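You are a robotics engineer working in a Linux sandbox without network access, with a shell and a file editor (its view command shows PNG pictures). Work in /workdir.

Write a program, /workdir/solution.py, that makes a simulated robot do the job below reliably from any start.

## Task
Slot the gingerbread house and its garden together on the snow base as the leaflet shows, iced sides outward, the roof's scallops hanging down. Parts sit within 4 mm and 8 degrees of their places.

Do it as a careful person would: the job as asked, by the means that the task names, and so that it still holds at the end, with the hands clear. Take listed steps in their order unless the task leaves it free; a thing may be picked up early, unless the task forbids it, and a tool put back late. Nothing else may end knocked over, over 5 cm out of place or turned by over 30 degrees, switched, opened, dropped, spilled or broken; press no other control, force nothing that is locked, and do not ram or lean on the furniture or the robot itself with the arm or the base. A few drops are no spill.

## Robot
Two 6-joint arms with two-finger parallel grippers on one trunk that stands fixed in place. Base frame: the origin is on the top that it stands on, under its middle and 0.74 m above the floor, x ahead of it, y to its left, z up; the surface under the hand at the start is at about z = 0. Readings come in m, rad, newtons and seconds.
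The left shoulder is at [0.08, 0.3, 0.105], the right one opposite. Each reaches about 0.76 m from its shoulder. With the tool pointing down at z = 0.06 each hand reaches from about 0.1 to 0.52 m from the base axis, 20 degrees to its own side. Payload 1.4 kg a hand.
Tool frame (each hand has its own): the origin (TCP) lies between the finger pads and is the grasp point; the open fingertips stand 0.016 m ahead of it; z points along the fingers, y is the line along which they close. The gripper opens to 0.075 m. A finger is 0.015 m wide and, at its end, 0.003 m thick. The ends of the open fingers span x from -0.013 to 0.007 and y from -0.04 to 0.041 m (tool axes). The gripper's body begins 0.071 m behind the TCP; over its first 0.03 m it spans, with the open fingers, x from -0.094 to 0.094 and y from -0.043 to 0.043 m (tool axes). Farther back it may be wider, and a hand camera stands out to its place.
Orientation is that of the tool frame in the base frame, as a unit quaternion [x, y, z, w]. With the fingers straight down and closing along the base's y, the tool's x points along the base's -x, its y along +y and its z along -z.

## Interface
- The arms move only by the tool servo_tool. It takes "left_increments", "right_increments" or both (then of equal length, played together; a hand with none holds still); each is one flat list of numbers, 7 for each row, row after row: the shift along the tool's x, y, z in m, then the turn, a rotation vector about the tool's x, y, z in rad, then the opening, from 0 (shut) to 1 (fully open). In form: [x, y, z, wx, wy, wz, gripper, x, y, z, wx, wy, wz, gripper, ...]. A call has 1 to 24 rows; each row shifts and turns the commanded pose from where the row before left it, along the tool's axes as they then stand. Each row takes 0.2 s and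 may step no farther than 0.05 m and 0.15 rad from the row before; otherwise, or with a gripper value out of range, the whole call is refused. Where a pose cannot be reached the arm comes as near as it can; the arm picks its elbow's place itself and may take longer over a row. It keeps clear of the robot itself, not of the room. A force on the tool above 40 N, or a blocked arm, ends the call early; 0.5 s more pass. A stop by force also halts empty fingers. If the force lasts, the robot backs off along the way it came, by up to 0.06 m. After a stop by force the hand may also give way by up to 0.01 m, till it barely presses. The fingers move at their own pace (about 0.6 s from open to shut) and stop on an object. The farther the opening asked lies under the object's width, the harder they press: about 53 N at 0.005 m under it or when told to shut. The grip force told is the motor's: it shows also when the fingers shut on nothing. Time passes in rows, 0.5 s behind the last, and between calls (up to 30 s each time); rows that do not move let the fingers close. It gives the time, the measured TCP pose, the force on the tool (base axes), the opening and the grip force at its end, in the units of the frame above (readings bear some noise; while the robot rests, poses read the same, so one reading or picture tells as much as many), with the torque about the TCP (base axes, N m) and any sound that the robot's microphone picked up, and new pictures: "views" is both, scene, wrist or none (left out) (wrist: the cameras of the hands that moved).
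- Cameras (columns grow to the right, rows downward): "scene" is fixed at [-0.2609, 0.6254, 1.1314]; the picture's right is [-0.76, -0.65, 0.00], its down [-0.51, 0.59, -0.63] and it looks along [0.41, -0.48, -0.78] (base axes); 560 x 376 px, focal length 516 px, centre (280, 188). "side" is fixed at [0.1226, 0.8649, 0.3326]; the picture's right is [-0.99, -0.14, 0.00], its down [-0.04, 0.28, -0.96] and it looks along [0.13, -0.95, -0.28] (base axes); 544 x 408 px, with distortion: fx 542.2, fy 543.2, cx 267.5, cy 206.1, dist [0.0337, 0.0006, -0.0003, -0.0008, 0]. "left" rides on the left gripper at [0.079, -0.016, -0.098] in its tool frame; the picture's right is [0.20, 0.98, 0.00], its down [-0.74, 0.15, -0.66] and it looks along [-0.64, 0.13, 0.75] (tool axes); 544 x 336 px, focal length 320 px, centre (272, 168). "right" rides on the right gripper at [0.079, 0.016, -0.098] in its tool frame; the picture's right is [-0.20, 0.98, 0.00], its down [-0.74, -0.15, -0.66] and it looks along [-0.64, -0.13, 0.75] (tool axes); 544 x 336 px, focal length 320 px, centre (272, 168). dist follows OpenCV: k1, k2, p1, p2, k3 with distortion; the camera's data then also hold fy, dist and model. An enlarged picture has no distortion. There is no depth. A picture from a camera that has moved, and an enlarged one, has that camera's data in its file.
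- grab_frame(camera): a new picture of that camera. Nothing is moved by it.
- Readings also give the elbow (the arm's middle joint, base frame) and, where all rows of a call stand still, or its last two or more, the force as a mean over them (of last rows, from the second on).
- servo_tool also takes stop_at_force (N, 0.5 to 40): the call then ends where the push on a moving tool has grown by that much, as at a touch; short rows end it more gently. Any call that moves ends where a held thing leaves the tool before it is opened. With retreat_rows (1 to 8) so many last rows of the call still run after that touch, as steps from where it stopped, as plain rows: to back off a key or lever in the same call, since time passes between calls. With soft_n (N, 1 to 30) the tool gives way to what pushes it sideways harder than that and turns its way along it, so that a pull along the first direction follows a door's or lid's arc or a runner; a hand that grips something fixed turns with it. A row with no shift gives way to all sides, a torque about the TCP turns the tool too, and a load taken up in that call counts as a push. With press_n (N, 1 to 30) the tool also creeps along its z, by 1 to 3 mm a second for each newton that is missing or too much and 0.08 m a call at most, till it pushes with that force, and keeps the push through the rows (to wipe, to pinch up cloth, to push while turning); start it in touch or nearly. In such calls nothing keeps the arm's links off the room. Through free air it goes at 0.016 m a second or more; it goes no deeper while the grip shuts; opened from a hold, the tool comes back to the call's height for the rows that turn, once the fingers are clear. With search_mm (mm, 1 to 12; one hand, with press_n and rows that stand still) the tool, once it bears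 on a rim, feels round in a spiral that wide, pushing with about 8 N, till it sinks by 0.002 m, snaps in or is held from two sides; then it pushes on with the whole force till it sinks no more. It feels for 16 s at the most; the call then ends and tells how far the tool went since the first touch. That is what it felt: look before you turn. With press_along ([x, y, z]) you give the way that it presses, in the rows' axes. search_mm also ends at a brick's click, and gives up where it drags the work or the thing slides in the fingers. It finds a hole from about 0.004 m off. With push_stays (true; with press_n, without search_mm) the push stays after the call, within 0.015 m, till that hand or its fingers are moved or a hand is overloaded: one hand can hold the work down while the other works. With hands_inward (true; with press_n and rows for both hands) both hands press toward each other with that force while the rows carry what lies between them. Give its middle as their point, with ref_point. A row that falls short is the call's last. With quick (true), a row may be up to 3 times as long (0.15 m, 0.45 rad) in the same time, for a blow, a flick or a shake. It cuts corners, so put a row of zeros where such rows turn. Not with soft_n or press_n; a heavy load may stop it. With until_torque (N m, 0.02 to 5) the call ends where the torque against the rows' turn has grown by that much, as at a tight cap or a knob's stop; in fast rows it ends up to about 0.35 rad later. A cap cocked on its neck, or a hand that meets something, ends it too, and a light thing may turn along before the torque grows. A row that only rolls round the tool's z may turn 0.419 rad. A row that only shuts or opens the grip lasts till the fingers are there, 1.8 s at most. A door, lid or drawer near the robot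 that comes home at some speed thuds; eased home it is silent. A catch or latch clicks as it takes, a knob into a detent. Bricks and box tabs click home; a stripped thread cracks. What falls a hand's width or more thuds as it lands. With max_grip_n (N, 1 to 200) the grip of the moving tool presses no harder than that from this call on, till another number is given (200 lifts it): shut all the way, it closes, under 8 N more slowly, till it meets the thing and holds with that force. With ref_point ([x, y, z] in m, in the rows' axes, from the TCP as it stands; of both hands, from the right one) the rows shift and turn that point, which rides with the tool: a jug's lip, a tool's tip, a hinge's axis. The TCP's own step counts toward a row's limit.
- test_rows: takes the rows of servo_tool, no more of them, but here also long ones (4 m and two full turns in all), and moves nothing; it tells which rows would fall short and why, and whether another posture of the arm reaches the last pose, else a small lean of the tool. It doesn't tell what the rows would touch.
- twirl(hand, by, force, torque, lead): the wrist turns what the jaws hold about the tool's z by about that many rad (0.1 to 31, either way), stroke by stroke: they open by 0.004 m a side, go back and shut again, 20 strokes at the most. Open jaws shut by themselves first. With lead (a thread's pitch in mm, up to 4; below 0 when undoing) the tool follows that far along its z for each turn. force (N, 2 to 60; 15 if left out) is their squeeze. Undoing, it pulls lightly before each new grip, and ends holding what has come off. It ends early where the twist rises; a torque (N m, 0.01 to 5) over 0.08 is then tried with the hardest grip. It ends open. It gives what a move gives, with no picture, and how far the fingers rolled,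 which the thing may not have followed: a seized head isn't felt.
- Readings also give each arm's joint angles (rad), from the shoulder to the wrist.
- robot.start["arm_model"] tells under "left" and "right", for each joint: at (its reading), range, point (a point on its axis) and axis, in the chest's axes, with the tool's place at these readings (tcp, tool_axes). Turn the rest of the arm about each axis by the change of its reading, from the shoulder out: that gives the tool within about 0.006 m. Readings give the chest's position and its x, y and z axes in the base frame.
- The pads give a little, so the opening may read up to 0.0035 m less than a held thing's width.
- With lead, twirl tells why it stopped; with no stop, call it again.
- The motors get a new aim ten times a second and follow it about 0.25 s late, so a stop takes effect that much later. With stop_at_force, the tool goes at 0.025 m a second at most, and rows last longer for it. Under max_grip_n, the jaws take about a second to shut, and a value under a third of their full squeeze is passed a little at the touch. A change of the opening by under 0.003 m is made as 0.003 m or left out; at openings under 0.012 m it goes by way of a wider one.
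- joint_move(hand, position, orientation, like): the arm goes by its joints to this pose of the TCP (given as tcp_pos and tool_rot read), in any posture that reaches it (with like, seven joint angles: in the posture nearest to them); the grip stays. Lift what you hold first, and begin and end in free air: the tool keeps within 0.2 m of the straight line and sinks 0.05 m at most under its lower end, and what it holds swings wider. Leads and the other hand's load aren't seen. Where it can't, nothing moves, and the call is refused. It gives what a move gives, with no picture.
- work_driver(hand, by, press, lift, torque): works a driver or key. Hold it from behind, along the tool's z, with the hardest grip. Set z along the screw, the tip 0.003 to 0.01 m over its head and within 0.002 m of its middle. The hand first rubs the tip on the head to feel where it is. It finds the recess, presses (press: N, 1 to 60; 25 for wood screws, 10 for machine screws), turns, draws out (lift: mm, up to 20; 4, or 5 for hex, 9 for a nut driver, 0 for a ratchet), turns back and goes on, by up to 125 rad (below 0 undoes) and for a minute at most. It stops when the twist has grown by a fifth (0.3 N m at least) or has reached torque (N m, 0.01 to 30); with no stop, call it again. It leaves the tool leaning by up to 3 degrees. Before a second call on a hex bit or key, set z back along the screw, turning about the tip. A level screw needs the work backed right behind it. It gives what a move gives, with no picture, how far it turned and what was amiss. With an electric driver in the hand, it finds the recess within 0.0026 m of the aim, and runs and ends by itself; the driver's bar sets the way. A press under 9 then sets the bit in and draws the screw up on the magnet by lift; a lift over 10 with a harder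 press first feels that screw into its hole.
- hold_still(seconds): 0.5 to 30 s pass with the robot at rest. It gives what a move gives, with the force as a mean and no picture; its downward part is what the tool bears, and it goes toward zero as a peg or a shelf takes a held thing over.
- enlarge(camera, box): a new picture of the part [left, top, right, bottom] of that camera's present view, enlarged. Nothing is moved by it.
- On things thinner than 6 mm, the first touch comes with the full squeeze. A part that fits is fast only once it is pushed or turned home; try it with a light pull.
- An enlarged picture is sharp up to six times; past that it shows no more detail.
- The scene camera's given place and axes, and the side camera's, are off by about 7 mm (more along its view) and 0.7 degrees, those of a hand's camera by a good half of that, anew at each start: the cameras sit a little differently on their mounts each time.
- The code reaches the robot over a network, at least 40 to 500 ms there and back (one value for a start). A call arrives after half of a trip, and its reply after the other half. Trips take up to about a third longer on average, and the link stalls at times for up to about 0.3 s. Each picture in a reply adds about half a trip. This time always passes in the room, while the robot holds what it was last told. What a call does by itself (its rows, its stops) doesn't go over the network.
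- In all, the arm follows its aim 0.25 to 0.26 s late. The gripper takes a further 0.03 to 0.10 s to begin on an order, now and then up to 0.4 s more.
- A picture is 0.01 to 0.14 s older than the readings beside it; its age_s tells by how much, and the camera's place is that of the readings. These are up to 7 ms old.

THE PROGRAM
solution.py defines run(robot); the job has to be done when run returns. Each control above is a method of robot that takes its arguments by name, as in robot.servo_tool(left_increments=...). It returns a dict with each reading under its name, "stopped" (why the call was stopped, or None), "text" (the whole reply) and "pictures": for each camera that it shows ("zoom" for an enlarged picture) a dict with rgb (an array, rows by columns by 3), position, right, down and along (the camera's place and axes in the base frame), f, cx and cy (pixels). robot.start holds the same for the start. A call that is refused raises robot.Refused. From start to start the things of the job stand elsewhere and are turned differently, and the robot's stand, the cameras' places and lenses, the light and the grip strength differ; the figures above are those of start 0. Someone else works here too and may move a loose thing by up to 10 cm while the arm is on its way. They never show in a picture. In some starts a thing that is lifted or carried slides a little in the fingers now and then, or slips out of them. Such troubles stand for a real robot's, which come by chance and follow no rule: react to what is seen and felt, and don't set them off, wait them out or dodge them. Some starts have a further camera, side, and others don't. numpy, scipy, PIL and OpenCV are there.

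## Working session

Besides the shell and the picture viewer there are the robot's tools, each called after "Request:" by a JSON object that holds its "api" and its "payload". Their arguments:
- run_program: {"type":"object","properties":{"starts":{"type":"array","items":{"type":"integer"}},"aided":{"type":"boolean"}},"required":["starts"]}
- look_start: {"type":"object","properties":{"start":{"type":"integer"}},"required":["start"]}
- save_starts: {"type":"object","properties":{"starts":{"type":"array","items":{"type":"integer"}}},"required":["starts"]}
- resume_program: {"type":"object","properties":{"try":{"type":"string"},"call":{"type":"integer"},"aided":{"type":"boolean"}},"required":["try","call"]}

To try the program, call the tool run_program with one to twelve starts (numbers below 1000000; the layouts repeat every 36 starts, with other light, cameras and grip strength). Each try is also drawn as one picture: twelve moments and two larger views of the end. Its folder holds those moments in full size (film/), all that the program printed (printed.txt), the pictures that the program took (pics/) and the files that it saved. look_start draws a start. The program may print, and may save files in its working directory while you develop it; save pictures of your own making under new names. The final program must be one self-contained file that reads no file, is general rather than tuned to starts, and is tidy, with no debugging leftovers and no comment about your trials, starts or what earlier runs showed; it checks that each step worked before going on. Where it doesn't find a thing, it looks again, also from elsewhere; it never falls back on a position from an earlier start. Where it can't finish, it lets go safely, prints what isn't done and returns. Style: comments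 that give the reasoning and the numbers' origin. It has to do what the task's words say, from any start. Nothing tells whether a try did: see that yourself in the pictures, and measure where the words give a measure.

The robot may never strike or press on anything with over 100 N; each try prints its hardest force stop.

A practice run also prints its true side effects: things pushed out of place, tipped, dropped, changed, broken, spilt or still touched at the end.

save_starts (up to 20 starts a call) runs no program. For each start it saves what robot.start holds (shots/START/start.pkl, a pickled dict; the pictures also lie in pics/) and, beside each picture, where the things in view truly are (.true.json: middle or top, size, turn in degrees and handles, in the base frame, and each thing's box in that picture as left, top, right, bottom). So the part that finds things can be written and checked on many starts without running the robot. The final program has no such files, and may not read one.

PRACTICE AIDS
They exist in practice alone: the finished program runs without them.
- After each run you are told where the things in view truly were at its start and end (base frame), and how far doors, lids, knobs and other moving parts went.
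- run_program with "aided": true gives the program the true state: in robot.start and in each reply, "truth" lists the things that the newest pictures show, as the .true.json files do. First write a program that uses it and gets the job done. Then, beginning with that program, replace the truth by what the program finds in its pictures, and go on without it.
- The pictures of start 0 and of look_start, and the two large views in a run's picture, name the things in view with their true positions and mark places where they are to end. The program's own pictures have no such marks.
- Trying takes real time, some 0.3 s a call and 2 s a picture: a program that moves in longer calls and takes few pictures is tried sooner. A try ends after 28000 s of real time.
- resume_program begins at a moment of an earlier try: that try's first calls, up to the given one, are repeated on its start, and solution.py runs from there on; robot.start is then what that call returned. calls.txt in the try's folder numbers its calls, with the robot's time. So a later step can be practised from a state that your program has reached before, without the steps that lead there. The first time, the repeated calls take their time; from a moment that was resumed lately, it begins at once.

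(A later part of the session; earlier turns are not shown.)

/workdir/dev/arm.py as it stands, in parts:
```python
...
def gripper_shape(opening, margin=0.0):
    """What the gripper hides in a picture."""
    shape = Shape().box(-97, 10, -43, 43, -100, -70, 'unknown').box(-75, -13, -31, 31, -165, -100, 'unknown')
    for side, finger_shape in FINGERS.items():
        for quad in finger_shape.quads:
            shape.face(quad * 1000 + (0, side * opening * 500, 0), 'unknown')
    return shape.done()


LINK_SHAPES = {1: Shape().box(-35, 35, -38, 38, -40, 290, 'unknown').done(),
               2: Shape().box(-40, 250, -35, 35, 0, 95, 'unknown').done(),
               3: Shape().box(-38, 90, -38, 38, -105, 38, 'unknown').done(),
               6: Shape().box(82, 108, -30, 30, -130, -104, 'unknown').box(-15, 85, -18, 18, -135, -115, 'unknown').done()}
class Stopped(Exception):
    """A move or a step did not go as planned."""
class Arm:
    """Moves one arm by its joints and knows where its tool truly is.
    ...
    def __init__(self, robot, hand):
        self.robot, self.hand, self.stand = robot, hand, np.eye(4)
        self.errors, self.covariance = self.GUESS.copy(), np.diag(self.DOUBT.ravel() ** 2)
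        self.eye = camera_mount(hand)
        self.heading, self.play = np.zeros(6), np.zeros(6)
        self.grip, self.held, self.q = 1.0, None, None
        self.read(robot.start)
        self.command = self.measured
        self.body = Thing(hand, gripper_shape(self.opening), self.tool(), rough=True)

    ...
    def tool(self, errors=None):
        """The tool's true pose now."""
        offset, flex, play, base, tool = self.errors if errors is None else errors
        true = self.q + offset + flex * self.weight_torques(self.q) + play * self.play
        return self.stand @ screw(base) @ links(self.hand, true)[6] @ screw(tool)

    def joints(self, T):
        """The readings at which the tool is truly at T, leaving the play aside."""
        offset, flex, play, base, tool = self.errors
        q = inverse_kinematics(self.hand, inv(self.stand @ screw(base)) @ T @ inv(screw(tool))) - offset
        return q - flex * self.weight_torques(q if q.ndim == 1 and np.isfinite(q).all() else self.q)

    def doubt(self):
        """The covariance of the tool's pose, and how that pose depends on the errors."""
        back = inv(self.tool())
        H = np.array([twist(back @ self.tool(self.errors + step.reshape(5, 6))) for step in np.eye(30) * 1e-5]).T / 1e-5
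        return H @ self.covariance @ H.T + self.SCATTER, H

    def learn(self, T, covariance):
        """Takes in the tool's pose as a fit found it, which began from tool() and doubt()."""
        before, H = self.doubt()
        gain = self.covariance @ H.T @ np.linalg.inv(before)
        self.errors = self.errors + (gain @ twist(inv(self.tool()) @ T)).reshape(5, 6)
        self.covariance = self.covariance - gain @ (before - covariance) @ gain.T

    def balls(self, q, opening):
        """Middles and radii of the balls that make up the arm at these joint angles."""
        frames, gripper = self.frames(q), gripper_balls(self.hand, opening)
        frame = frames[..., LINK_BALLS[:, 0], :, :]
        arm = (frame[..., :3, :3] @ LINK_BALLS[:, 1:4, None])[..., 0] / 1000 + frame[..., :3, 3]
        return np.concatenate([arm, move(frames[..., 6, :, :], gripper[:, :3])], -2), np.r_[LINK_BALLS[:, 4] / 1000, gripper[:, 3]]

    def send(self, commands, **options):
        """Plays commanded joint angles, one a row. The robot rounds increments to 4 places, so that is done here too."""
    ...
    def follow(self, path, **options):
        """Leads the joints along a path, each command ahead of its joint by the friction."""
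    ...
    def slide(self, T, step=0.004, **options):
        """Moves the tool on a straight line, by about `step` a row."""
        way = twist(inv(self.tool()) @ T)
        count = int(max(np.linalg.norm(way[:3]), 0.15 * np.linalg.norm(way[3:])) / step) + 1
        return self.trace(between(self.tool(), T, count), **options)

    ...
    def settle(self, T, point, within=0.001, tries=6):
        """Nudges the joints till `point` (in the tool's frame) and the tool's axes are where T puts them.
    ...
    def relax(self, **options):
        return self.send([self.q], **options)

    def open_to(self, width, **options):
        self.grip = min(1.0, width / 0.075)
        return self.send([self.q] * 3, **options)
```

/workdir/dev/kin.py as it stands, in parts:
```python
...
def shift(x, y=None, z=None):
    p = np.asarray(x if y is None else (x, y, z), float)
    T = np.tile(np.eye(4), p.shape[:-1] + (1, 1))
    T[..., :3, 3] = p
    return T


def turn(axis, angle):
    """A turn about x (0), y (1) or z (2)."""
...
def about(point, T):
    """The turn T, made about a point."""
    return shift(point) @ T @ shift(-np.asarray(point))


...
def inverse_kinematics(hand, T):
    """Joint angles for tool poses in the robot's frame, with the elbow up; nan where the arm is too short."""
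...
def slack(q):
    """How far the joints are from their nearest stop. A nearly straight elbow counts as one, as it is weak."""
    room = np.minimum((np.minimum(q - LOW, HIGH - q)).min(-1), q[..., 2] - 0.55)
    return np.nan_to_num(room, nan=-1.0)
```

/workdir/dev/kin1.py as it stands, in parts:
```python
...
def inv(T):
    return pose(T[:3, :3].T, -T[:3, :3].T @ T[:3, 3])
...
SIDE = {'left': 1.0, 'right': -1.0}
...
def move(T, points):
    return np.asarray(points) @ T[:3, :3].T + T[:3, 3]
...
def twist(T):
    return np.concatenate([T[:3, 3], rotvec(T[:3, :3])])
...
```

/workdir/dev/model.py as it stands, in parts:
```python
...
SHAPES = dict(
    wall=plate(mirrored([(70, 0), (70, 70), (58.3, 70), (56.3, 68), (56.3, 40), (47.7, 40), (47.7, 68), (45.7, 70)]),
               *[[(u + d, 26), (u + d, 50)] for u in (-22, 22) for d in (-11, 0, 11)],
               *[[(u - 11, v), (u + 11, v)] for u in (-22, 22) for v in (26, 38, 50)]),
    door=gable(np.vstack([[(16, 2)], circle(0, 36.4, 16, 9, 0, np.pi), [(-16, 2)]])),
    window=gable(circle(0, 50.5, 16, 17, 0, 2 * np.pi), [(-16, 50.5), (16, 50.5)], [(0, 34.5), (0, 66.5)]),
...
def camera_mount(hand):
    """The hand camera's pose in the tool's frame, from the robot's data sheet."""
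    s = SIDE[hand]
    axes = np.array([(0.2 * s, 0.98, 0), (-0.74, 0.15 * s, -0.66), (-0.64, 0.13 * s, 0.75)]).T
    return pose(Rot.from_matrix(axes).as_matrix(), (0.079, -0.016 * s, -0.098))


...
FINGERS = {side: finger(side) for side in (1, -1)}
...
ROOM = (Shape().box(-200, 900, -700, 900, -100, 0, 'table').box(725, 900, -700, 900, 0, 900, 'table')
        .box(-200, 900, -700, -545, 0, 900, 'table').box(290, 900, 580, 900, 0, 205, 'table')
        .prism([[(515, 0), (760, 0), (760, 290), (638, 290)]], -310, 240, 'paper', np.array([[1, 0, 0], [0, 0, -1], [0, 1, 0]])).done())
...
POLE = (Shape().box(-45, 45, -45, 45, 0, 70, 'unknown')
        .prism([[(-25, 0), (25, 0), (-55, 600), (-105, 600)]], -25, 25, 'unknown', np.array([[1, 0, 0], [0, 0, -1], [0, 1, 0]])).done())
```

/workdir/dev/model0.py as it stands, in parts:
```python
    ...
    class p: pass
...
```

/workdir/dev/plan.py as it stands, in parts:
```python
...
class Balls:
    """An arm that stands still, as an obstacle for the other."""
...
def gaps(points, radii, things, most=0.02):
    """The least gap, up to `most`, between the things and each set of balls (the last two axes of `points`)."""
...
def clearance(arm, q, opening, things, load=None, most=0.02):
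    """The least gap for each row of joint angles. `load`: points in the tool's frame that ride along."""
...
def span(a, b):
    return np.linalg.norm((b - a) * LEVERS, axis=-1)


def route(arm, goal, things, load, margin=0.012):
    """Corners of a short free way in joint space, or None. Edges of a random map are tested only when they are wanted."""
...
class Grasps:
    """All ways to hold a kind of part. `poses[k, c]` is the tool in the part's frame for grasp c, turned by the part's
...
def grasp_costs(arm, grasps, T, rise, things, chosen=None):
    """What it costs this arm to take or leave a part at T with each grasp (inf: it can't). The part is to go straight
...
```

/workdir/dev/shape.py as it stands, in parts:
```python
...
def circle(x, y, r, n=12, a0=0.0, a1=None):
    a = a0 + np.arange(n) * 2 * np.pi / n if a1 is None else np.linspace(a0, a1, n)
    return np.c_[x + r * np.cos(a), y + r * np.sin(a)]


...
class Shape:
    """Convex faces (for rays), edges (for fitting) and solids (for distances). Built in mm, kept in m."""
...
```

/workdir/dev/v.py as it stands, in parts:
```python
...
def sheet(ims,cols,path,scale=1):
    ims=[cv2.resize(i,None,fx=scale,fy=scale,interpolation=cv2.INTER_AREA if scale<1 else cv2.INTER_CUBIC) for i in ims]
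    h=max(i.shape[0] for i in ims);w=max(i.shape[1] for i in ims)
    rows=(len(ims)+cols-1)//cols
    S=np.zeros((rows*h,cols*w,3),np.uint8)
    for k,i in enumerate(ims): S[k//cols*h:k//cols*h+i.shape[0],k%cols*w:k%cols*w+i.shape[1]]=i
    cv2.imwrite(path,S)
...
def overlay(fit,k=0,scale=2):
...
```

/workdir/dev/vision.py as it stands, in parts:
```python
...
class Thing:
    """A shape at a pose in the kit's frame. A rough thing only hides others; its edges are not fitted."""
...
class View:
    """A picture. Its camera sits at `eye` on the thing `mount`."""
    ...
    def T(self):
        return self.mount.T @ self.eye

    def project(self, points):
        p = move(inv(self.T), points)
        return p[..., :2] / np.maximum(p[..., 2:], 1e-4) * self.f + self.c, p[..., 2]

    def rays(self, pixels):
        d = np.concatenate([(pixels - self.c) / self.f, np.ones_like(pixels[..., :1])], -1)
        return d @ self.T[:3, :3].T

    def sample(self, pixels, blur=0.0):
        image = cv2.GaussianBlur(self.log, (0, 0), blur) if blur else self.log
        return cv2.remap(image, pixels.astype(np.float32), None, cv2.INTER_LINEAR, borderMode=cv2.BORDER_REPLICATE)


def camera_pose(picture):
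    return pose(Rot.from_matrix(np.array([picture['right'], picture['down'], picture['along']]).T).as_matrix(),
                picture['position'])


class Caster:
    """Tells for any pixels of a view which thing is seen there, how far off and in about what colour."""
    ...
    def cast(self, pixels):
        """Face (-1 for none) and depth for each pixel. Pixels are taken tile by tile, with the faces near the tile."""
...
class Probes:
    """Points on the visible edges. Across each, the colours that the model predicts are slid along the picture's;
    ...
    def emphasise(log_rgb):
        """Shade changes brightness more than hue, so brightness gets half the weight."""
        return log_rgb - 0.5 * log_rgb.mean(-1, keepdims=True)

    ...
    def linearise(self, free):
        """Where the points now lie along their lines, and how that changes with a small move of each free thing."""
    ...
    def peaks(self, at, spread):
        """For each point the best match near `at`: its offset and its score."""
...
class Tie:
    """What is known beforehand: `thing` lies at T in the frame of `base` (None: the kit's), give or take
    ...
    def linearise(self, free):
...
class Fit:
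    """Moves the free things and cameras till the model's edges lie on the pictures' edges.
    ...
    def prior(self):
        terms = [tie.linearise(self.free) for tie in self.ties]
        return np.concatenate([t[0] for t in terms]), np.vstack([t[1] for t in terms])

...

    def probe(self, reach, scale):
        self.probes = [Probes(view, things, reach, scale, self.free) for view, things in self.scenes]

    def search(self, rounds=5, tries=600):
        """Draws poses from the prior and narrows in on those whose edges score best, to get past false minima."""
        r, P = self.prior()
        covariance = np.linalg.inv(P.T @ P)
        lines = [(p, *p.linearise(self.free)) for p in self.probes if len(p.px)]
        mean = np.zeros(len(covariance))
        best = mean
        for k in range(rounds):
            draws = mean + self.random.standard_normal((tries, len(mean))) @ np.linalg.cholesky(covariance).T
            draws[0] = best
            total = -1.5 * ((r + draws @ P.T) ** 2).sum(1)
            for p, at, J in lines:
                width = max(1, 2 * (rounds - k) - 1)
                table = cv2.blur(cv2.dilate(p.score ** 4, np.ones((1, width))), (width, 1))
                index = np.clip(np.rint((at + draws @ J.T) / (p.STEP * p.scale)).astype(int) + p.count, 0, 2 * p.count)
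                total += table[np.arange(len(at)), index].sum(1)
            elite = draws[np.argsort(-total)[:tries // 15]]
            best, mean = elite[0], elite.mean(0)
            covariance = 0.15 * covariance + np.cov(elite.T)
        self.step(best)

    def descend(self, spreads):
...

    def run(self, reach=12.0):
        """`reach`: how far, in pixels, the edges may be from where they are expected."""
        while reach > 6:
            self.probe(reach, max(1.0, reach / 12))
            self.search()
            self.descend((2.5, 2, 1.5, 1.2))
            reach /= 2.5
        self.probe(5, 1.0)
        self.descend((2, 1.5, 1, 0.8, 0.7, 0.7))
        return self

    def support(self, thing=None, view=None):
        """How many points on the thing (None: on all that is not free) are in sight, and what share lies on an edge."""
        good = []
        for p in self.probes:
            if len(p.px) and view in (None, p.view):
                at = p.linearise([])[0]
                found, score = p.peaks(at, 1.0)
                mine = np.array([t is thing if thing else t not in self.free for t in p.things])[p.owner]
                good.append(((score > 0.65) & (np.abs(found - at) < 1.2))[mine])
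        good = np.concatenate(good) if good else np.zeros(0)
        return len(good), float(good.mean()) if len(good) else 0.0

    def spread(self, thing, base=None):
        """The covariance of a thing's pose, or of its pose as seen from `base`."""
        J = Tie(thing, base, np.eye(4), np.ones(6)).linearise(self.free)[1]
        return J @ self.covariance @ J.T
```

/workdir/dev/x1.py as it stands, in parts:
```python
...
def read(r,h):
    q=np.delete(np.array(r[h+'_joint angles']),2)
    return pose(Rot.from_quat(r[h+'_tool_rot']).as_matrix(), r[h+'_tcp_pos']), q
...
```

```bash
cd /workdir/dev; mkdir -p old; mv cal*.py cal3.pkl cam11.pkl P.json kin0.py kin1.py model0.py x1.py x2.py old/
python3 - <<'E'
s=open('vision.py').read()
a=s.index('    def probe(self, reach, scale):')
b=s.index('    def search(self')
s=s[:a]+'''    def probe(self, reaches):
        self.probes = [Probes(view, things, max(reach, 5), max(1.0, reach / 12), self.free)
                       for (view, things), reach in zip(self.scenes, reaches)]

'''+s[b:]
a=s.index('    def run(self, reach=12.0):')
b=s.index('    def support(self')
s=s[:a]+'''    def run(self):
        """Goes from coarse to fine, beginning with as many pixels as the ties leave the edges free to be off."""
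        self.probe(np.zeros(len(self.scenes)))
        P = self.prior()[1]
        covariance = np.linalg.inv(P.T @ P)
        slopes = [p.linearise(self.free)[1] for p in self.probes]
        reaches = np.array([np.percentile(np.sqrt(np.sum(J @ covariance * J, 1)), 90) if len(J) else 0 for J in slopes])
        reaches = np.minimum(2.5 * reaches, 60)
        while reaches.max() > 6:
            self.probe(reaches)
            self.search()
            self.descend((2.5, 2, 1.5, 1.2))
            reaches /= 2.5
            if reaches.max() <= 6:
                self.probe(reaches)
        self.descend((2, 1.5, 1, 0.8, 0.7, 0.7))
        return self

'''+s[b:]
open('vision.py','w').write(s)
E
cat > cell.py <<'E'
from plan import *
#--
# ---------------------------------------------------------------------------------------------------------------
# The work cell: where everything is, how that is seen, and how the arms get about.
# ---------------------------------------------------------------------------------------------------------------
FIXED_CAMERA_DOUBT = [0.006, 0.006, 0.012, 0.01, 0.01, 0.01]  # the data sheet's 7 mm and 0.7 degrees
HAND_CAMERA_DOUBT = [0.003, 0.003, 0.007, 0.005, 0.005, 0.005]


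class Cell:
    def __init__(self, robot):
        self.robot = robot
        self.arms = {hand: Arm(robot, hand) for hand in SIDE}
        self.kit = [Thing(kind, SHAPES[kind]) for kind in ('base', 'board')]
        self.parts = [Thing(kind, SHAPES[kind], T) for kind, T in RACKED]
        self.stand = Thing('stand', POLE, rough=True)
        self.cameras = {}

    def other(self, arm):
        return next(a for a in self.arms.values() if a is not arm)

    def scenery(self):
        """All that a camera may see, with the arms and what they hold where they are now."""
        things = self.kit + self.parts + [self.stand]
        for arm in self.arms.values():
            arm.body.T, arm.body.shape = arm.tool(), gripper_shape(arm.opening)
            frames = arm.frames(arm.q)
            things += [arm.body] + [Thing('link', shape, frames[k], rough=True) for k, shape in LINK_SHAPES.items()]
            if arm.held:
                arm.held.T = arm.body.T @ arm.seat
        return things

    def obstacles(self, arm, *spared):
        self.scenery()
        other = self.other(arm)
        return (self.kit + [part for part in self.parts if part is not arm.held and part not in spared]
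                + [self.stand, Thing('room', ROOM), Thing('arm', Balls(*other.balls(other.q, other.opening)))])

    def locate(self, pictures):
        """Finds the robot's place in the kit's frame with the fixed cameras: the model's colours are tried at a grid
        of places and turns, and the best of them are refined by their edges."""
        pictures = {name: pictures[name] for name in ('scene', 'side') if name in pictures}
        x, y, yaw = (a.ravel() for a in np.meshgrid(*[np.arange(-0.2, 0.201, 0.0125)] * 2, np.radians(np.arange(-20, 21, 4))))
        middle = np.array([0.35, 0.025, 0])
        places = shift(middle + np.c_[x, y, 0 * x]) @ turn(2, yaw) @ shift(-middle)
        view = View(pictures['scene'], Thing('camera', None, camera_pose(pictures['scene'])))
        caster = Caster(view, self.kit + self.parts)
        pixels = np.stack(np.meshgrid(*(np.arange(-20.0, n + 20, 3) for n in view.size)), -1).reshape(-1, 2)
        faces, depth = caster.cast(pixels)
        chosen = np.random.default_rng(0).permutation(np.nonzero(faces >= 0)[0])[:600]
        points = view.T[:3, 3] + view.rays(pixels[chosen]) * depth[chosen, None]
        model = Probes.emphasise(caster.colours[faces[chosen]])
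        model -= model.mean(0)
        scores = []
        for chunk in np.array_split(places, 12):
            seen = Probes.emphasise(view.sample(view.project(move(chunk, points))[0], 2.0))
            seen -= seen.mean(1, keepdims=True)
            scores.append((seen * model).sum((1, 2)) / np.sqrt((seen ** 2).sum((1, 2)) + 1))
        scores, results = np.concatenate(scores), []
        for _ in range(4):
            best = scores.argmax()
            scores[np.hypot(x - x[best], y - y[best]) < 0.03] = -np.inf
            self.stand_at(inv(places[best]))
            cameras = {name: Thing(name, None, self.stand.T @ camera_pose(picture)) for name, picture in pictures.items()}
            ties = [Tie(self.stand, None, self.stand.T, [0.012, 0.012, 0.0005, 0.0005, 0.0005, 0.035], self.stand.T @ shift(middle))]
            ties += [Tie(cameras[name], self.stand, camera_pose(picture), FIXED_CAMERA_DOUBT) for name, picture in pictures.items()]
            things = self.scenery()
            fit = Fit([(View(picture, cameras[name]), things) for name, picture in pictures.items()],
                      [self.stand, *cameras.values()], ties).run()
            results.append((fit.support()[1], self.stand.T, cameras, fit))
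            if results[-1][0] > 0.5:
                break
        support, T, self.cameras, self.fit = max(results, key=lambda result: result[0])
        self.stand_at(T)
        return support

    def stand_at(self, T):
        self.stand.T = T
        for arm in self.arms.values():
            arm.stand = T
E
cat > t.py <<'E'
from cell import *
from v import *
import pickle,time
np.set_printoptions(precision=1,suppress=True,linewidth=200)
class R: pass
ims=[]
for s in [0,1,2,3,4,5,6,7,8,10,11,12,13,14,15,16,17,18,19,36,37,38,45]:
    r=R();r.start=pickle.load(open(f'../shots/{s}/start.pkl','rb'))
    t=time.time();c=Cell(r);sup=c.locate(r.start['pictures'])
    print(s,'%.2f'%sup,twist(c.stand.T)*1e3,[c.fit.support(view=p.view) for p in c.fit.probes],'%.1f'%(time.time()-t))
    ims.append(overlay(c.fit,0,1))
sheet(ims[:6],3,'/tmp/a.png')
E
python3 t.py
```

```text
0 0.81 [-0.3  4.5  0.   0.   0.   1.7] [(471, 0.8089171974522293), (480, 0.8166666666666667)] 1.4
1 0.80 [-6.2 -2.7 -0.  -0.   0.  -6.6] [(472, 0.7563559322033898), (480, 0.8354166666666667)] 1.3
2 0.73 [ 51.2 100.7  -0.   -0.   -0.    5.9] [(472, 0.7330508474576272), (478, 0.7238493723849372)] 1.3
3 0.69 [  6.2 -55.6   0.   -0.    0.    6.9] [(454, 0.6519823788546255), (484, 0.731404958677686)] 1.4
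4 0.82 [ 1.  -4.3  0.   0.   0.  -1.6] [(478, 0.7866108786610879), (483, 0.8571428571428571)] 1.3
5 0.69 [  4.7 -13.4  -0.   -0.   -0.    4.7] [(482, 0.7634854771784232), (486, 0.6131687242798354)] 1.3
6 0.82 [ 2.  -2.5  0.   0.   0.   0.3] [(471, 0.7961783439490446), (487, 0.8336755646817249)] 1.6
7 0.79 [-1.7  5.7  0.   0.   0.  -0.9] [(471, 0.7494692144373672), (486, 0.8209876543209876)] 1.4
8 0.78 [ 1.6  2.9  0.   0.   0.  -7.3] [(472, 0.7245762711864406), (471, 0.8343949044585988)] 1.3
10 0.81 [-4.9  5.3  0.   0.   0.   0.3] [(480, 0.79375), (479, 0.8204592901878914)] 1.3
11 0.79 [ 2.9 -2.5  0.   0.   0.   2.4] [(0, 0.0), (473, 0.7864693446088795)] 1.1
12 0.77 [-0.6  4.3  0.   0.   0.  -1.2] [(475, 0.8042105263157895), (480, 0.7333333333333333)] 1.4
13 0.80 [ 1.6  5.6  0.  -0.   0.   8. ] [(480, 0.7770833333333333), (479, 0.8225469728601252)] 1.3
14 0.79 [ 1.5  2.1  0.   0.   0.  -2. ] [(473, 0.7505285412262156), (477, 0.8343815513626834)] 1.2
15 0.80 [ 9.4  6.   0.   0.1 -0.   6.9] [(478, 0.7866108786610879), (475, 0.8231578947368421)] 1.3
16 0.76 [  7.3 -48.5   0.    0.   -0.   -5.7] [(476, 0.6743697478991597), (478, 0.8514644351464435)] 1.2
17 0.79 [  0.2 -59.4  -0.   -0.    0.   -6.5] [(481, 0.7297297297297297), (480, 0.84375)] 1.4
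18 0.75 [-3.7 -4.9 -0.   0.   0.  -2.9] [(479, 0.8183716075156576), (484, 0.6900826446280992)] 1.6
19 0.76 [  8.1 -50.1   0.    0.   -0.   -1.6] [(471, 0.6900212314225053), (478, 0.8284518828451883)] 1.2
36 0.77 [-6.9 -1.6  0.   0.   0.  -6.2] [(482, 0.7427385892116183), (486, 0.7962962962962963)] 1.4
37 0.84 [ 0.8 -3.3 -0.  -0.   0.   0.7] [(481, 0.8336798336798337), (472, 0.8516949152542372)] 1.2
38 0.79 [ 49.3 100.1  -0.   -0.   -0.   -1. ] [(478, 0.7866108786610879), (468, 0.7884615384615384)] 1.3
45 0.77 [ 57.8 101.4   0.   -0.   -0.    6.4] [(475, 0.7705263157894737), (457, 0.7789934354485777)] 1.3
```

```bash
cd /workdir/dev; sed -i 's/(-55, 600), (-105, 600)/(-42, 500), (-92, 500)/' model.py
cat >> cell.py <<'E'

    def picture(self, hand, points=None):
        """A hand camera's picture, enlarged (four times at most) to hold just these points."""
        arm = self.arms[hand]
        whole = View(self.robot.start['pictures'][hand], arm.body, arm.eye)
        if points is not None:
            px = whole.project(points)[0]
            size = whole.size * np.clip(((np.ptp(px, axis=0) + 24) / whole.size).max(), 0.25, 1)
            corner = np.clip((px.min(0) + px.max(0) - size) / 2, 0, whole.size - size)
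            if size[0] < 0.85 * whole.size[0]:
                box = [int(v) for v in (*corner, *(corner + size))]
                return View(self.robot.enlarge(camera=hand, box=box)['pictures']['zoom'], arm.body, arm.eye)
        return View(self.robot.grab_frame(camera=hand)['pictures'][hand], arm.body, arm.eye)

    def fit(self, views, ties=(), slip=0.002, touching=None):
        """Fits the tools, what they hold and the things in `ties` to the views. A held part may have slid by `slip`
        between the pads. An arm that is `touching` something bends, so nothing is learnt about it then."""
        things, ties = self.scenery(), list(ties)
        arms = [arm for arm in self.arms.values() if arm.held or any(view.mount is arm.body for view in views)]
        for arm in arms:
            ties.append(Tie(arm.body, None, arm.body.T, arm.doubt()[0] + (arm is touching) * 16 * arm.SCATTER))
            if arm.held:
                ties.append(Tie(arm.held, arm.body, arm.seat, [slip, 0.0006, slip, 0.015, 20 * slip, 0.015], inv(arm.seat)))
        fit = Fit([(view, things) for view in views], [tie.thing for tie in ties], ties).run()
        for arm in arms:
            if arm.held and fit.support(arm.held)[1] > 0.4:
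                arm.seat = inv(arm.body.T) @ arm.held.T
            if arm is not touching and any(view.mount is arm.body and fit.support(view=view)[1] > 0.45 for view in views):
                arm.learn(arm.body.T, fit.spread(arm.body))
        return fit

    def find_eye(self, arm, pictures):
        """Finds how the hand camera sits on its mount from the outline of the open fingers."""
        camera = Thing('camera', None, camera_mount(arm.hand))
        fingers = [Thing('finger', shape, shift(0, side * arm.opening / 2, 0)) for side, shape in FINGERS.items()]
        fit = Fit([(View(picture, camera), fingers) for picture in pictures], [camera], [Tie(camera, None, camera.T, HAND_CAMERA_DOUBT)])
        arm.eye = fit.run().free[0].T
        return fit

    def travel(self, arm, goal, margin=0.012):
        """Takes the arm to these joint angles on a free way. It slows at corners, which it would cut otherwise."""
        load = move(arm.seat, SKINS[arm.held.name]) if arm.held else None
        way = route(arm, goal, self.obstacles(arm), load, margin)
        if way is None:
            raise Stopped('no free way')
        path = []
        for a, b in zip(way, way[1:]):
            share = np.linspace(0, np.pi, int(span(a, b) / 0.02) + 4)[1:]
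            path.append(a + np.outer((1 - np.cos(share)) / 2, b - a))
        arm.follow(np.vstack(path))

    def vantages(self, arm, points, facing, blockers=(), distance=(0.2, 0.42), things=None):
        """Joint angles from which the hand camera sees the points, the best first. `facing`: the side to see them from.
        `blockers`: sets of balls where the other arm is going to be."""
        random, count = np.random.default_rng(0), 6000
        target = points.mean(0)
        toward = random.standard_normal((count, 3)) * 0.7 + facing
        toward /= np.linalg.norm(toward, axis=1)[:, None]
        far = random.uniform(*distance, count)
        right = np.cross(toward, random.standard_normal((count, 3)))
        right /= np.linalg.norm(right, axis=1)[:, None]
        cameras = shift(target + toward * far[:, None])
        cameras[:, :3, :3] = np.stack([right, np.cross(right, toward), -toward], -1)
        # The fingers fill the picture's lower half, so the target goes into the upper one.
        q = arm.joints(cameras @ turn(0, -0.24) @ inv(arm.eye))
        cost = 3 * (1 - toward @ facing / np.linalg.norm(facing)) + 3 * far + 0.7 * span(q, arm.q)
        order = np.argsort(np.where((slack(q) > 0.12) & (toward[:, 2] > 0.1), cost, np.inf))[:(slack(q) > 0.12).sum()][:400]
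        things = (self.obstacles(arm) if things is None else things) + [Thing('arm', balls) for balls in blockers]
        order = order[clearance(arm, q[order], arm.opening, things, most=0.03) > 0.025]
        # Rays end a little short of the points, which lie on things.
        rays = cameras[order, None, :3, 3] - points
        length = np.linalg.norm(rays, axis=2, keepdims=True)
        steps = np.r_[0.012:0.1:0.004, 0.1:0.3:0.012][:, None]
        along = points[:, None] + (rays / length)[:, :, None] * np.minimum(steps, length[..., None] - 0.02)
        hidden = (gaps(along, np.zeros(1), things, most=0.003) < 0.002).mean(1) if len(order) else 0
        return q[order[np.argsort(cost[order] + 4 * hidden)]]

    def watch(self, arm, *args, **options):
        for q in self.vantages(arm, *args, **options)[:4]:
            try:
                return self.travel(arm, q, 0.02)
            except Stopped as reason:
                if str(reason) != 'no free way':
                    raise
        raise Stopped('no view')

    def wake(self):
        """Lifts the hands clear, then looks about from several sides to learn the hand cameras and the arms."""
        if self.locate(self.robot.start['pictures']) < 0.4:
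            raise Stopped('the kit is not in sight')
        for hand, arm in self.arms.items():
            pictures = [self.robot.start['pictures'][hand]]
            raised = inverse_kinematics(hand, shift(0, 0, 0.028) @ arm.measured)
            # The wrist can't point straight down much higher than this, so the hand tips outward as it rises on.
            tipped = inverse_kinematics(hand, shift(-0.02, 0, 0.1) @ about(arm.measured[:3, 3], turn(1, -0.45)) @ arm.measured)
            for q in (raised, tipped):
                arm.follow(np.linspace(arm.q, q, 8)[1:])
                pictures.append(self.robot.grab_frame(camera=hand)['pictures'][hand])
            self.find_eye(arm, pictures)
            self.fit([View(pictures[-1], arm.body, arm.eye)])
E
sed -i 's/support, T, self.cameras, self.fit = max/support, T, self.cameras = max/; s/results.append((fit.support()\[1\], self.stand.T, cameras, fit))/results.append((fit.support()[1], self.stand.T, cameras))/' cell.py
cat > build.py <<'E'
import sys,re
mods=['kin','shape','vision','model','arm','plan','cell']+sys.argv[1:]
head='''import cv2
import numpy as np
from scipy.sparse.csgraph import dijkstra
from scipy.spatial.distance import cdist
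from scipy.spatial.transform import Rotation as Rot
'''
out=head
for m in mods:
    s=open(f'/workdir/dev/{m}.py').read()
    out+='\n\n'+s.split('#--\n',1)[1].strip('\n')+'\n'
open('/workdir/solution.py','w').write(out)
print(len(out.splitlines()),'lines')
E
cat > dbg.py <<'E'
from cell import *
#--
import pickle,time,os,sys,traceback,copy
np.set_printoptions(precision=1,suppress=True,linewidth=220)
LOG=[];NF=[0];T0=time.time()
def say(*a):
    with open('log.txt','a') as f: print('[%d %.0f]'%(CALLS[0],time.time()-T0),*a,file=f)
CALLS=[0]
class Rec:
    def __init__(s,robot): s.r=robot;s.start=robot.start;s.Refused=robot.Refused;s.last=None
    def __getattr__(s,n):
        if n.startswith('__'): raise AttributeError(n)
        def f(**k):
            CALLS[0]+=1
            r=getattr(s.r,n)(**k);s.last=r
            LOG.append((CALLS[0],n,k,{a:b for a,b in r.items() if a!='pictures'}))
            if r.get('stopped') or 'sound' in r['text'] or 'heard' in r['text']: say('REPLY',r.get('stopped'),[l for l in r['text'].splitlines() if 'sound' in l or 'heard' in l])
            return r
        return f
def overlay(fit,k=0,scale=1.5):
    p=fit.probes[k];v=p.view
    im=cv2.resize(np.ascontiguousarray(v.rgb[:,:,::-1]),None,fx=scale,fy=scale,interpolation=cv2.INTER_CUBIC)
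    if len(p.px):
        at=p.linearise([])[0];found,score=p.peaks(at,1.0)
        good=(score>0.65)&(np.abs(found-at)<1.2)
        for q,g in zip(p.px+p.normal*at[:,None],good):
            cv2.circle(im,tuple(np.rint(((q+0.5)*scale-0.5)*16).astype(int)),14,(0,255,0) if g else (255,0,255),-1,cv2.LINE_AA,4)
    return im
def dump(obj,name):
    class P(pickle.Pickler):
        def persistent_id(s,o):
            if isinstance(o,Rec) or type(o).__name__=='FakeRobot': return 'robot'
            for k,v in NAMED.items():
                if o is v: return k
        def reducer_override(s,o):
            if type(o) is View: return (_mkview,({k:v for k,v in o.__dict__.items() if k not in('log','mount')},),{'mount':o.mount})
            return NotImplemented
    with open(name,'wb') as f: P(f).dump(obj)
def _mkview(d):
    v=View.__new__(View);v.__dict__.update(d);v.log=np.log(v.rgb.astype(np.float32)+12);return v
NAMED={**{'S_'+k:v for k,v in SHAPES.items()},'POLE':POLE,'ROOM':ROOM,**{'L%d'%k:v for k,v in LINK_SHAPES.items()},**{'c_'+c.__name__:c for c in(Thing,View,Tie,Shape,Arm,Cell,Grasps,Balls)},'mk':_mkview}
def load(name,robot):
    class U(pickle.Unpickler):
        def persistent_load(s,k): return robot if k=='robot' else NAMED[k]
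    with open(name,'rb') as f: return U(f).load()
_fit=Cell.fit
def fit_(self,views,*a,**k):
    NF[0]+=1;dump((self,views,a,k),'f%03d.pkl'%NF[0])
    self.scenery();before={arm.hand:arm.tool() for arm in self.arms.values()};seats={h:getattr(x,'seat',None) for h,x in self.arms.items()}
    t=time.time();f=_fit(self,views,*a,**k)
    s='fit %d %.1fs'%(NF[0],time.time()-t)
    for v in views: s+=' | %s f%.0f %d %.2f d%s'%(v.mount.name,v.f,*f.support(view=v),twist(inv(before[v.mount.name])@v.mount.T)*1e3 if v.mount.name in before else '')
    for th in f.free:
        if th.name in SHAPES: s+='\n      %s %d %.2f at %s sd %s'%(th.name,*f.support(th),show(th.T),np.sqrt(np.diag(f.spread(th)))*1e3)
    for h,x in self.arms.items():
        if x.held: s+=' seat d%s'%(twist(x.seat@inv(seats[h]))*1e3)
    say(s)
    ims=[overlay(f,i) for i in range(len(views))];H=max(i.shape[0] for i in ims)
    cv2.imwrite('f%03d.jpg'%NF[0],np.hstack([np.pad(i,((0,H-i.shape[0]),(0,0),(0,0))) for i in ims]))
    return f
def show(T): return '%s %s'%(T[:3,3]*1e3,Rot.from_matrix(T[:3,:3]).as_euler('xyz',degrees=True))
def install(): Cell.fit=fit_
def checkpoint(obj,tag):
    dump((CALLS[0],obj),'c_%s.pkl'%tag);say('CHECKPOINT',tag,'call',CALLS[0])
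def resume(path,robot):
    n,obj=load(path,robot);CALLS[0]=n;return obj
def guarded(main):
    def run(robot):
        install()
        try: main(Rec(robot))
        except Exception: say(traceback.format_exc());print(traceback.format_exc()[-600:])
        pickle.dump(LOG,open('calls.pkl','wb'))
    return run
E
cat > x.py <<'E'
from dbg import *
#--
def main(robot):
    cell=Cell(robot);cell.wake();L,R=cell.arms['left'],cell.arms['right']
    for arm in (L,R):
        say('eye',twist(inv(camera_mount(arm.hand))@arm.eye)*1e3)
        s=SIDE[arm.hand]
        for p,f in (((.33,.025+.22*s,.03),(-.6,-.5*s,1)),((.33,.025+.22*s,.03),(-.6,.5*s,1)),((.38,.025,.03),(-.7,.4*s,1)),((.38,.025,.03),(0,1.*s,.7))):
            cell.watch(arm,np.array([p]),np.array(f)/np.linalg.norm(f),distance=(.28,.36))
            cell.fit([cell.picture(arm.hand)])
        cell.watch(arm,np.array([(.33,.025+.3*s,.03)]),np.array([-.6,0,.8]),distance=(.28,.36))
        cell.fit([cell.picture(arm.hand)])
        say(arm.errors*1e3)
    checkpoint(cell,'a')
run=guarded(main)
E
python3 build.py dbg x; python3 -c "
import sys;sys.path.insert(0,'/workdir');import solution"
```

```text
1332 lines
```

Request:
{"api": "run_program", "payload": {"starts": [0]}}

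```text
start 0: the program ran to its end; ended at 67 s after 30 calls; force stops 0; side effects: none; picture: runs/011_start0/film.png
truly, at the start (base frame, m): gingerbread side wall middle [0.24, 0.25, 0.047], turned -90.0 degrees; gingerbread side wall middle [0.31, 0.25, 0.047], turned -90.0 degrees; gingerbread door gable middle [0.4, -0.2, 0.071], turned -90.0 degrees; gingerbread window gable middle [0.475, -0.2, 0.071], turned -90.0 degrees; gingerbread roof panel middle [0.39, 0.25, 0.045], turned -90.0 degrees; gingerbread roof panel middle [0.465, 0.25, 0.045], turned -90.0 degrees; gingerbread ridge strip middle [0.3, 0.392, 0.026], turned -90.0 degrees; gingerbread chimney middle [0.29, -0.421, 0.01], turned -2.0 degrees; gumdrop middle [0.371, -0.233, 0.02], turned -55.0 degrees; peppermint stick middle [0.385, -0.345, 0.042], turned -90.0 degrees; gingerbread fence middle [0.24, -0.155, 0.03], turned -90.0 degrees; gumdrop middle [0.486, -0.354, 0.02], turned -74.0 degrees; peppermint stick middle [0.455, -0.345, 0.042], turned -90.0 degrees; gingerbread fence middle [0.24, -0.245, 0.03], turned -90.0 degrees; gingerbread fir tree middle [0.32, -0.155, 0.05], turned -90.0 degrees; gingerbread man middle [0.32, -0.24, 0.047], turned -90.0 degrees
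truly, at the end (base frame, m): gingerbread side wall middle [0.24, 0.25, 0.047], turned -90.0 degrees; gingerbread side wall middle [0.31, 0.25, 0.047], turned -90.0 degrees; gingerbread door gable middle [0.4, -0.2, 0.071], turned -90.0 degrees; gingerbread window gable middle [0.475, -0.2, 0.071], turned -90.0 degrees; gingerbread roof panel middle [0.39, 0.25, 0.045], turned -90.0 degrees; gingerbread roof panel middle [0.465, 0.25, 0.045], turned -90.0 degrees; gingerbread ridge strip middle [0.3, 0.392, 0.026], turned -90.0 degrees; gingerbread chimney middle [0.29, -0.421, 0.01], turned -2.0 degrees; gumdrop middle [0.371, -0.233, 0.02], turned -55.0 degrees; peppermint stick middle [0.385, -0.345, 0.042], turned -90.0 degrees; gingerbread fence middle [0.24, -0.155, 0.03], turned -90.0 degrees; gumdrop middle [0.486, -0.354, 0.02], turned -74.0 degrees; peppermint stick middle [0.455, -0.345, 0.042], turned -90.0 degrees; gingerbread fence middle [0.24, -0.245, 0.03], turned -90.0 degrees; gingerbread fir tree middle [0.32, -0.155, 0.05], turned -90.0 degrees; gingerbread man middle [0.32, -0.24, 0.047], turned -90.0 degrees
```

```bash
cd /workdir/runs/011_start0; ls; cat log.txt
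```

```text
c_a.pkl
calls.pkl
calls.txt
f001.jpg
f001.pkl
f002.jpg
f002.pkl
f003.jpg
f003.pkl
f004.jpg
f004.pkl
f005.jpg
f005.pkl
f006.jpg
f006.pkl
f007.jpg
f007.pkl
f008.jpg
f008.pkl
f009.jpg
f009.pkl
f010.jpg
f010.pkl
f011.jpg
f011.pkl
f012.jpg
f012.pkl
film
film.png
log.txt
pics
printed.txt
solution.py
[4 6] fit 1 0.2s | left f320 315 0.85 d[ -2.3  -4.1  -1.  -21.3   6.5  28.2]
[8 10] fit 2 0.2s | right f320 340 0.73 d[  3.1  -5.    4.  -30.1  65.9 -23.8]
[8 10] eye [-2.8 -0.2 -6.   1.6 -1.7 -4.2]
[10 14] fit 3 0.2s | left f320 485 0.89 d[ 0.4  1.4  1.8  7.7 -4.6 -5.8]
[13 20] fit 4 0.2s | left f320 479 0.85 d[ 0.4 -0.  -1.  -0.1  7.3  6.6]
[16 26] fit 5 0.1s | left f320 468 0.88 d[-1.8 -0.7  0.5 -1.9  0.7  1.2]
[18 30] fit 6 0.1s | left f320 483 0.79 d[ 0.6  0.1 -0.2 -3.1  1.7  3.8]
[20 33] fit 7 0.1s | left f320 488 0.87 d[ 0.2 -0.5  0.1  3.1  1.2 -1.3]
[20 33] [[  4.   13.5   3.1   7.2  26.9 -16.4]
 [  0.    0.2  -0.    0.1  20.8   0. ]
 [ -2.7  -0.3  -0.3  -0.8  -0.4  -0.7]
 [  2.7  -5.8  -1.1   4.3 -16.1  -3.8]
 [ -0.3  -0.2   0.5   4.    4.8   0.7]]
[20 33] eye [-1.1 -2.1  2.2 -2.  -3.6 -0. ]
[22 36] fit 8 0.2s | right f320 480 0.70 d[-2.7  0.1  2.3 10.8 -0.1  4.7]
[24 40] fit 9 0.1s | right f320 472 0.72 d[-0.5 -0.5  0.3  4.   4.8 -4.1]
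[26 43] fit 10 0.2s | right f320 478 0.79 d[-1.7  0.2 -0.4  0.7 -4.2 -0.1]
[28 47] fit 11 0.1s | right f320 482 0.82 d[ 0.3  0.4  0.2  0.2  2.1 -2. ]
[30 51] fit 12 0.1s | right f320 470 0.79 d[ 0.1 -0.3 -0.3  0.2 -0.5  1. ]
[30 51] [[-11.8   4.9   9.8  65.1 -37.1 -29.1]
 [  0.    0.6  -0.1   3.   24.1   0. ]
 [ -3.7  -0.5  -0.2  -0.4  -1.   -1.3]
 [ 17.7  -7.5  -4.4  -7.  -13.8   1.6]
 [  0.1   0.1   0.1  -2.3   4.1  -1. ]]
[30 51] CHECKPOINT a call 30
```

```bash
cd /workdir/runs/011_start0; cat > /workdir/dev/sh.py <<'E'
import sys,cv2
from v import sheet
# usage: sh.py dir cols scale n1 n2 ...
d=sys.argv[1]
ims=[]
for n in sys.argv[4:]:
    im=cv2.imread(f'{d}/f{int(n):03d}.jpg' if n.isdigit() else f'{d}/{n}');cv2.putText(im,n,(4,20),0,.7,(0,255,255),2);ims.append(im)
sheet(ims,int(sys.argv[2]),'/tmp/a.png',float(sys.argv[3]))
E
python3 /workdir/dev/sh.py . 3 0.6 3 4 5 6 8 9 10 11 12
```

```text
(no output)
```

View /tmp/a.png

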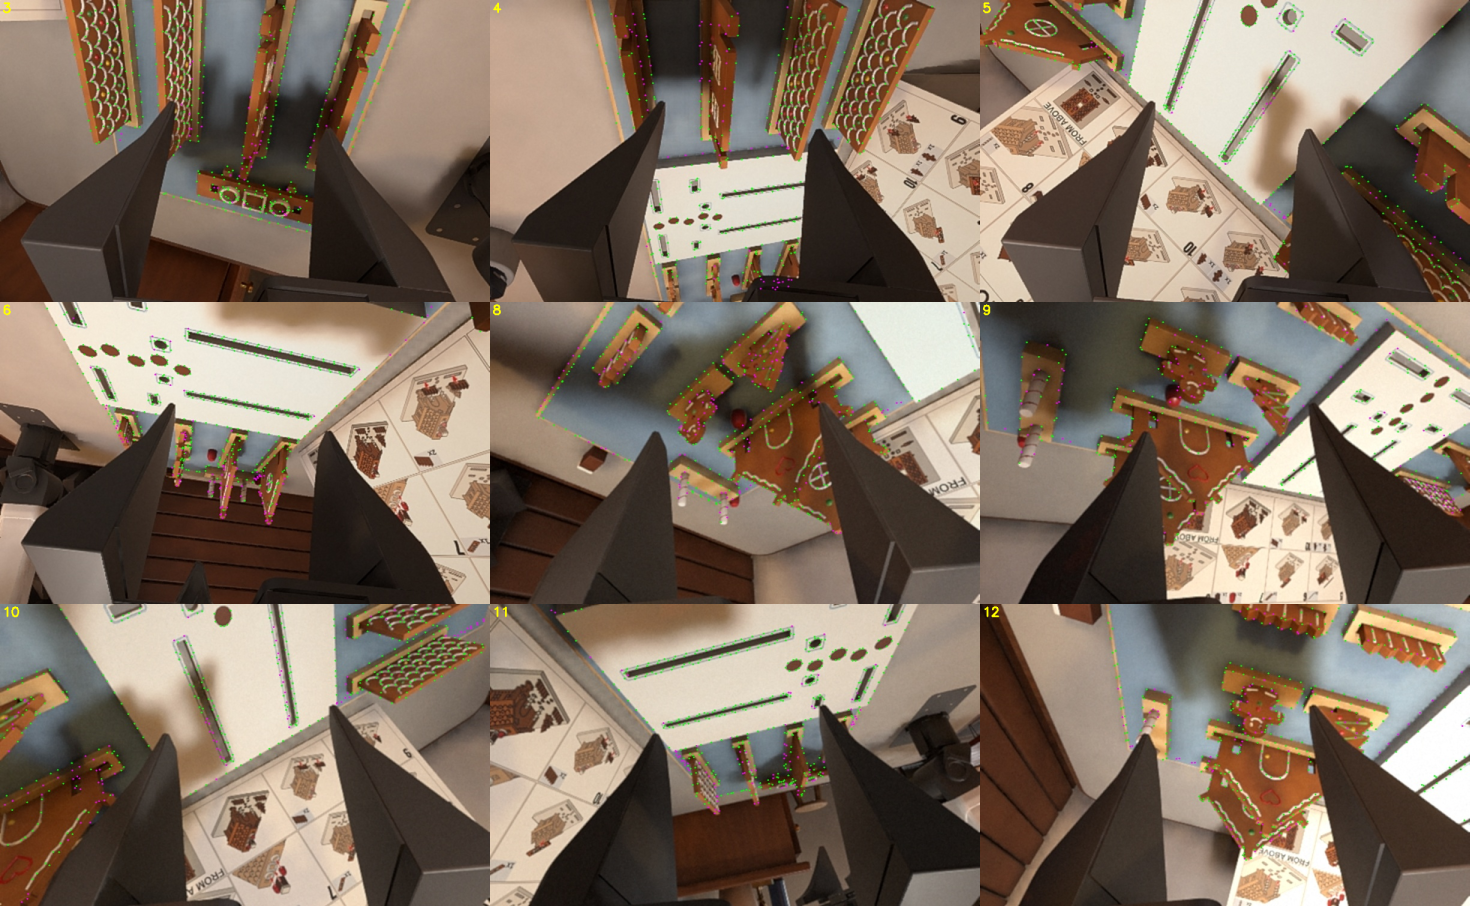

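```bash
cd /workdir/dev; python3 - <<'E'
s=open('arm.py').read()
s=s.replace("shape = Shape().box(-97, 10, -43, 43, -100, -70, 'unknown')","shape = Shape().box(-97, 10, -50, 50, -100, -64, 'unknown')")
open('arm.py','w').write(s)
E
cat > x.py <<'E'
from dbg import *
#--
def main(robot):
    cell=resume('/workdir/runs/011_start0/c_a.pkl',robot);L,R=cell.arms['left'],cell.arms['right']
    part=cell.parts[0];g=Grasps('wall');goal=at(395,70,17,-90)
    others=cell.obstacles(L,part)[:-1]
    tot=grasp_costs(L,g,part.T,.025,others).min(0)+grasp_costs(L,g,goal,.025,others).min(0)+g.cost;b=tot.argmin()
    G=g.poses[0,b];say('grasp',tot[b],show(G),g.depth[b])
    L.open_to(g.opening[b])
    cell.travel(L,L.joints(part.T@G@shift(0,0,-g.depth[b]-.026)))
    cell.fit([cell.picture('left')],[Tie(part,None,part.T,[.001,.001,.0003,.003,.02,.005])])
    L.slide(part.T@G);say('miss',L.settle(part.T@G,np.zeros(3))*1e3)
    cell.fit([cell.picture('left')],[Tie(part,None,part.T,[.001,.001,.0003,.003,.02,.005])])
    L.grip=0;r=L.send([L.q]*3);say(r['text'])
    L.held=part;L.seat=inv(L.tool())@part.T;say('seat',show(inv(L.seat)))
    cell.fit([cell.picture('left')],touching=L)
    L.slide(shift(0,0,.025)@L.tool(),.002);say('opening',L.opening)
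    cell.fit([cell.picture('left')]);say('seat',show(inv(L.seat)))
    cell.travel(L,L.joints(shift(0,0,.025)@goal@inv(L.seat)))
    pts=move(goal,np.array([(0,y,z) for y in(-.07,0,.07) for z in(.012,.04,.07)]))
    cell.watch(R,pts,np.array([0,-.85,.5]))
    cell.fit([cell.picture('left'),cell.picture('right')]);say('seat',show(inv(L.seat)))
    checkpoint(cell,'b')
    def where(): return twist(inv(goal)@L.tool()@L.seat)*1e3
    for k in range(3):
        hover=shift(0,0,.0125)@goal
        L.slide(hover@inv(L.seat),.002);say('slid',where())
        cell.fit([cell.picture('left'),cell.picture('right',pts)]);say('seen',where())
        n=CALLS[0];L.settle(hover@inv(L.seat),L.seat[:3,3],.0004,10);say('settled',where(),CALLS[0]-n)
        for z in (11,10,9,8,7,5,3,1,0,-1,-2):
            L.slide(shift(0,0,z/1000)@goal@inv(L.seat),.001);say(z,where(),L.force)
        cell.fit([cell.picture('left'),cell.picture('right',pts)],touching=L);say('seen',where())
        if k<2: L.slide(shift(0,0,.03)@goal@inv(L.seat),.002)
    L.relax();L.open_to(g.opening[b]);L.held=None
    L.slide(L.tool()@shift(0,0,-g.depth[b]-.026))
    cell.fit([cell.picture('left'),cell.picture('right',pts)],[Tie(part,None,part.T,[.001,.001,.001,.01,.03,.01])])
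    checkpoint(cell,'c')
run=guarded(main)
E
python3 build.py dbg x
```

```text
1355 lines
```

Request:
{"api": "resume_program", "payload": {"try": "011_start0", "call": 30}}

```text
start 0: the program ran to its end; ended at 76 s after 3 calls; force stops 0; side effects: none; picture: runs/012_start0/film.png
truly, at the start (base frame, m): gingerbread side wall middle [0.24, 0.25, 0.047], turned -90.0 degrees; gingerbread side wall middle [0.31, 0.25, 0.047], turned -90.0 degrees; gingerbread door gable middle [0.4, -0.2, 0.071], turned -90.0 degrees; gingerbread window gable middle [0.475, -0.2, 0.071], turned -90.0 degrees; gingerbread roof panel middle [0.39, 0.25, 0.045], turned -90.0 degrees; gingerbread roof panel middle [0.465, 0.25, 0.045], turned -90.0 degrees; gingerbread ridge strip middle [0.3, 0.392, 0.026], turned -90.0 degrees; gingerbread chimney middle [0.29, -0.421, 0.01], turned -2.0 degrees; gumdrop middle [0.371, -0.233, 0.02], turned -55.0 degrees; peppermint stick middle [0.385, -0.345, 0.042], turned -90.0 degrees; gingerbread fence middle [0.24, -0.155, 0.03], turned -90.0 degrees; gumdrop middle [0.486, -0.354, 0.02], turned -74.0 degrees; peppermint stick middle [0.455, -0.345, 0.042], turned -90.0 degrees; gingerbread fence middle [0.24, -0.245, 0.03], turned -90.0 degrees; gingerbread fir tree middle [0.32, -0.155, 0.05], turned -90.0 degrees; gingerbread man middle [0.32, -0.24, 0.047], turned -90.0 degrees
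truly, at the end (base frame, m): gingerbread side wall middle [0.24, 0.25, 0.047], turned -90.0 degrees; gingerbread side wall middle [0.31, 0.25, 0.047], turned -90.0 degrees; gingerbread door gable middle [0.4, -0.2, 0.071], turned -90.0 degrees; gingerbread window gable middle [0.475, -0.2, 0.071], turned -90.0 degrees; gingerbread roof panel middle [0.39, 0.25, 0.045], turned -90.0 degrees; gingerbread roof panel middle [0.465, 0.25, 0.045], turned -90.0 degrees; gingerbread ridge strip middle [0.3, 0.392, 0.026], turned -90.0 degrees; gingerbread chimney middle [0.29, -0.421, 0.01], turned -2.0 degrees; gumdrop middle [0.371, -0.233, 0.02], turned -55.0 degrees; peppermint stick middle [0.385, -0.345, 0.042], turned -90.0 degrees; gingerbread fence middle [0.24, -0.155, 0.03], turned -90.0 degrees; gumdrop middle [0.486, -0.354, 0.02], turned -74.0 degrees; peppermint stick middle [0.455, -0.345, 0.042], turned -90.0 degrees; gingerbread fence middle [0.24, -0.245, 0.03], turned -90.0 degrees; gingerbread fir tree middle [0.32, -0.155, 0.05], turned -90.0 degrees; gingerbread man middle [0.32, -0.24, 0.047], turned -90.0 degrees
Traceback (most recent call last):
  File "solution.py", line 1314, in run
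    try: main(Rec(robot))
         ~~~~^^^^^^^^^^^^
  File "solution.py", line 1328, in main
    cell.fit([cell.picture('left')],[Tie(part,None,part.T,[.001,.001,.0003,.003,.02,.005])])
              ~~~~~~~~~~~~^^^^^^^^
  File "solution.py", line 1149, in picture
    whole = View(self.robot.start['pictures'][hand], arm.body, arm.eye)
                 ~~~~~~~~~~~~~~~~~~~~~~~~~~~~^^^^^^
KeyError: 'left'
```

```bash
cd /workdir/dev; python3 - <<'E'
s=open('arm.py').read()
s=s.replace("        self.eye = camera_mount(hand)\n","        self.eye, self.lens = camera_mount(hand), robot.start['pictures'][hand]\n")
open('arm.py','w').write(s)
s=open('cell.py').read()
s=s.replace("whole = View(self.robot.start['pictures'][hand], arm.body, arm.eye)","whole = View(arm.lens, arm.body, arm.eye)")
open('cell.py','w').write(s)
s=open('x.py').read()
s=s.replace("    part=cell.parts[0]","    for h,a in cell.arms.items(): a.lens=pickle.load(open('/workdir/shots/0/start.pkl','rb'))['pictures'][h]\n    part=cell.parts[0]")
open('x.py','w').write(s)
E
python3 build.py dbg x
```

```text
1356 lines
```

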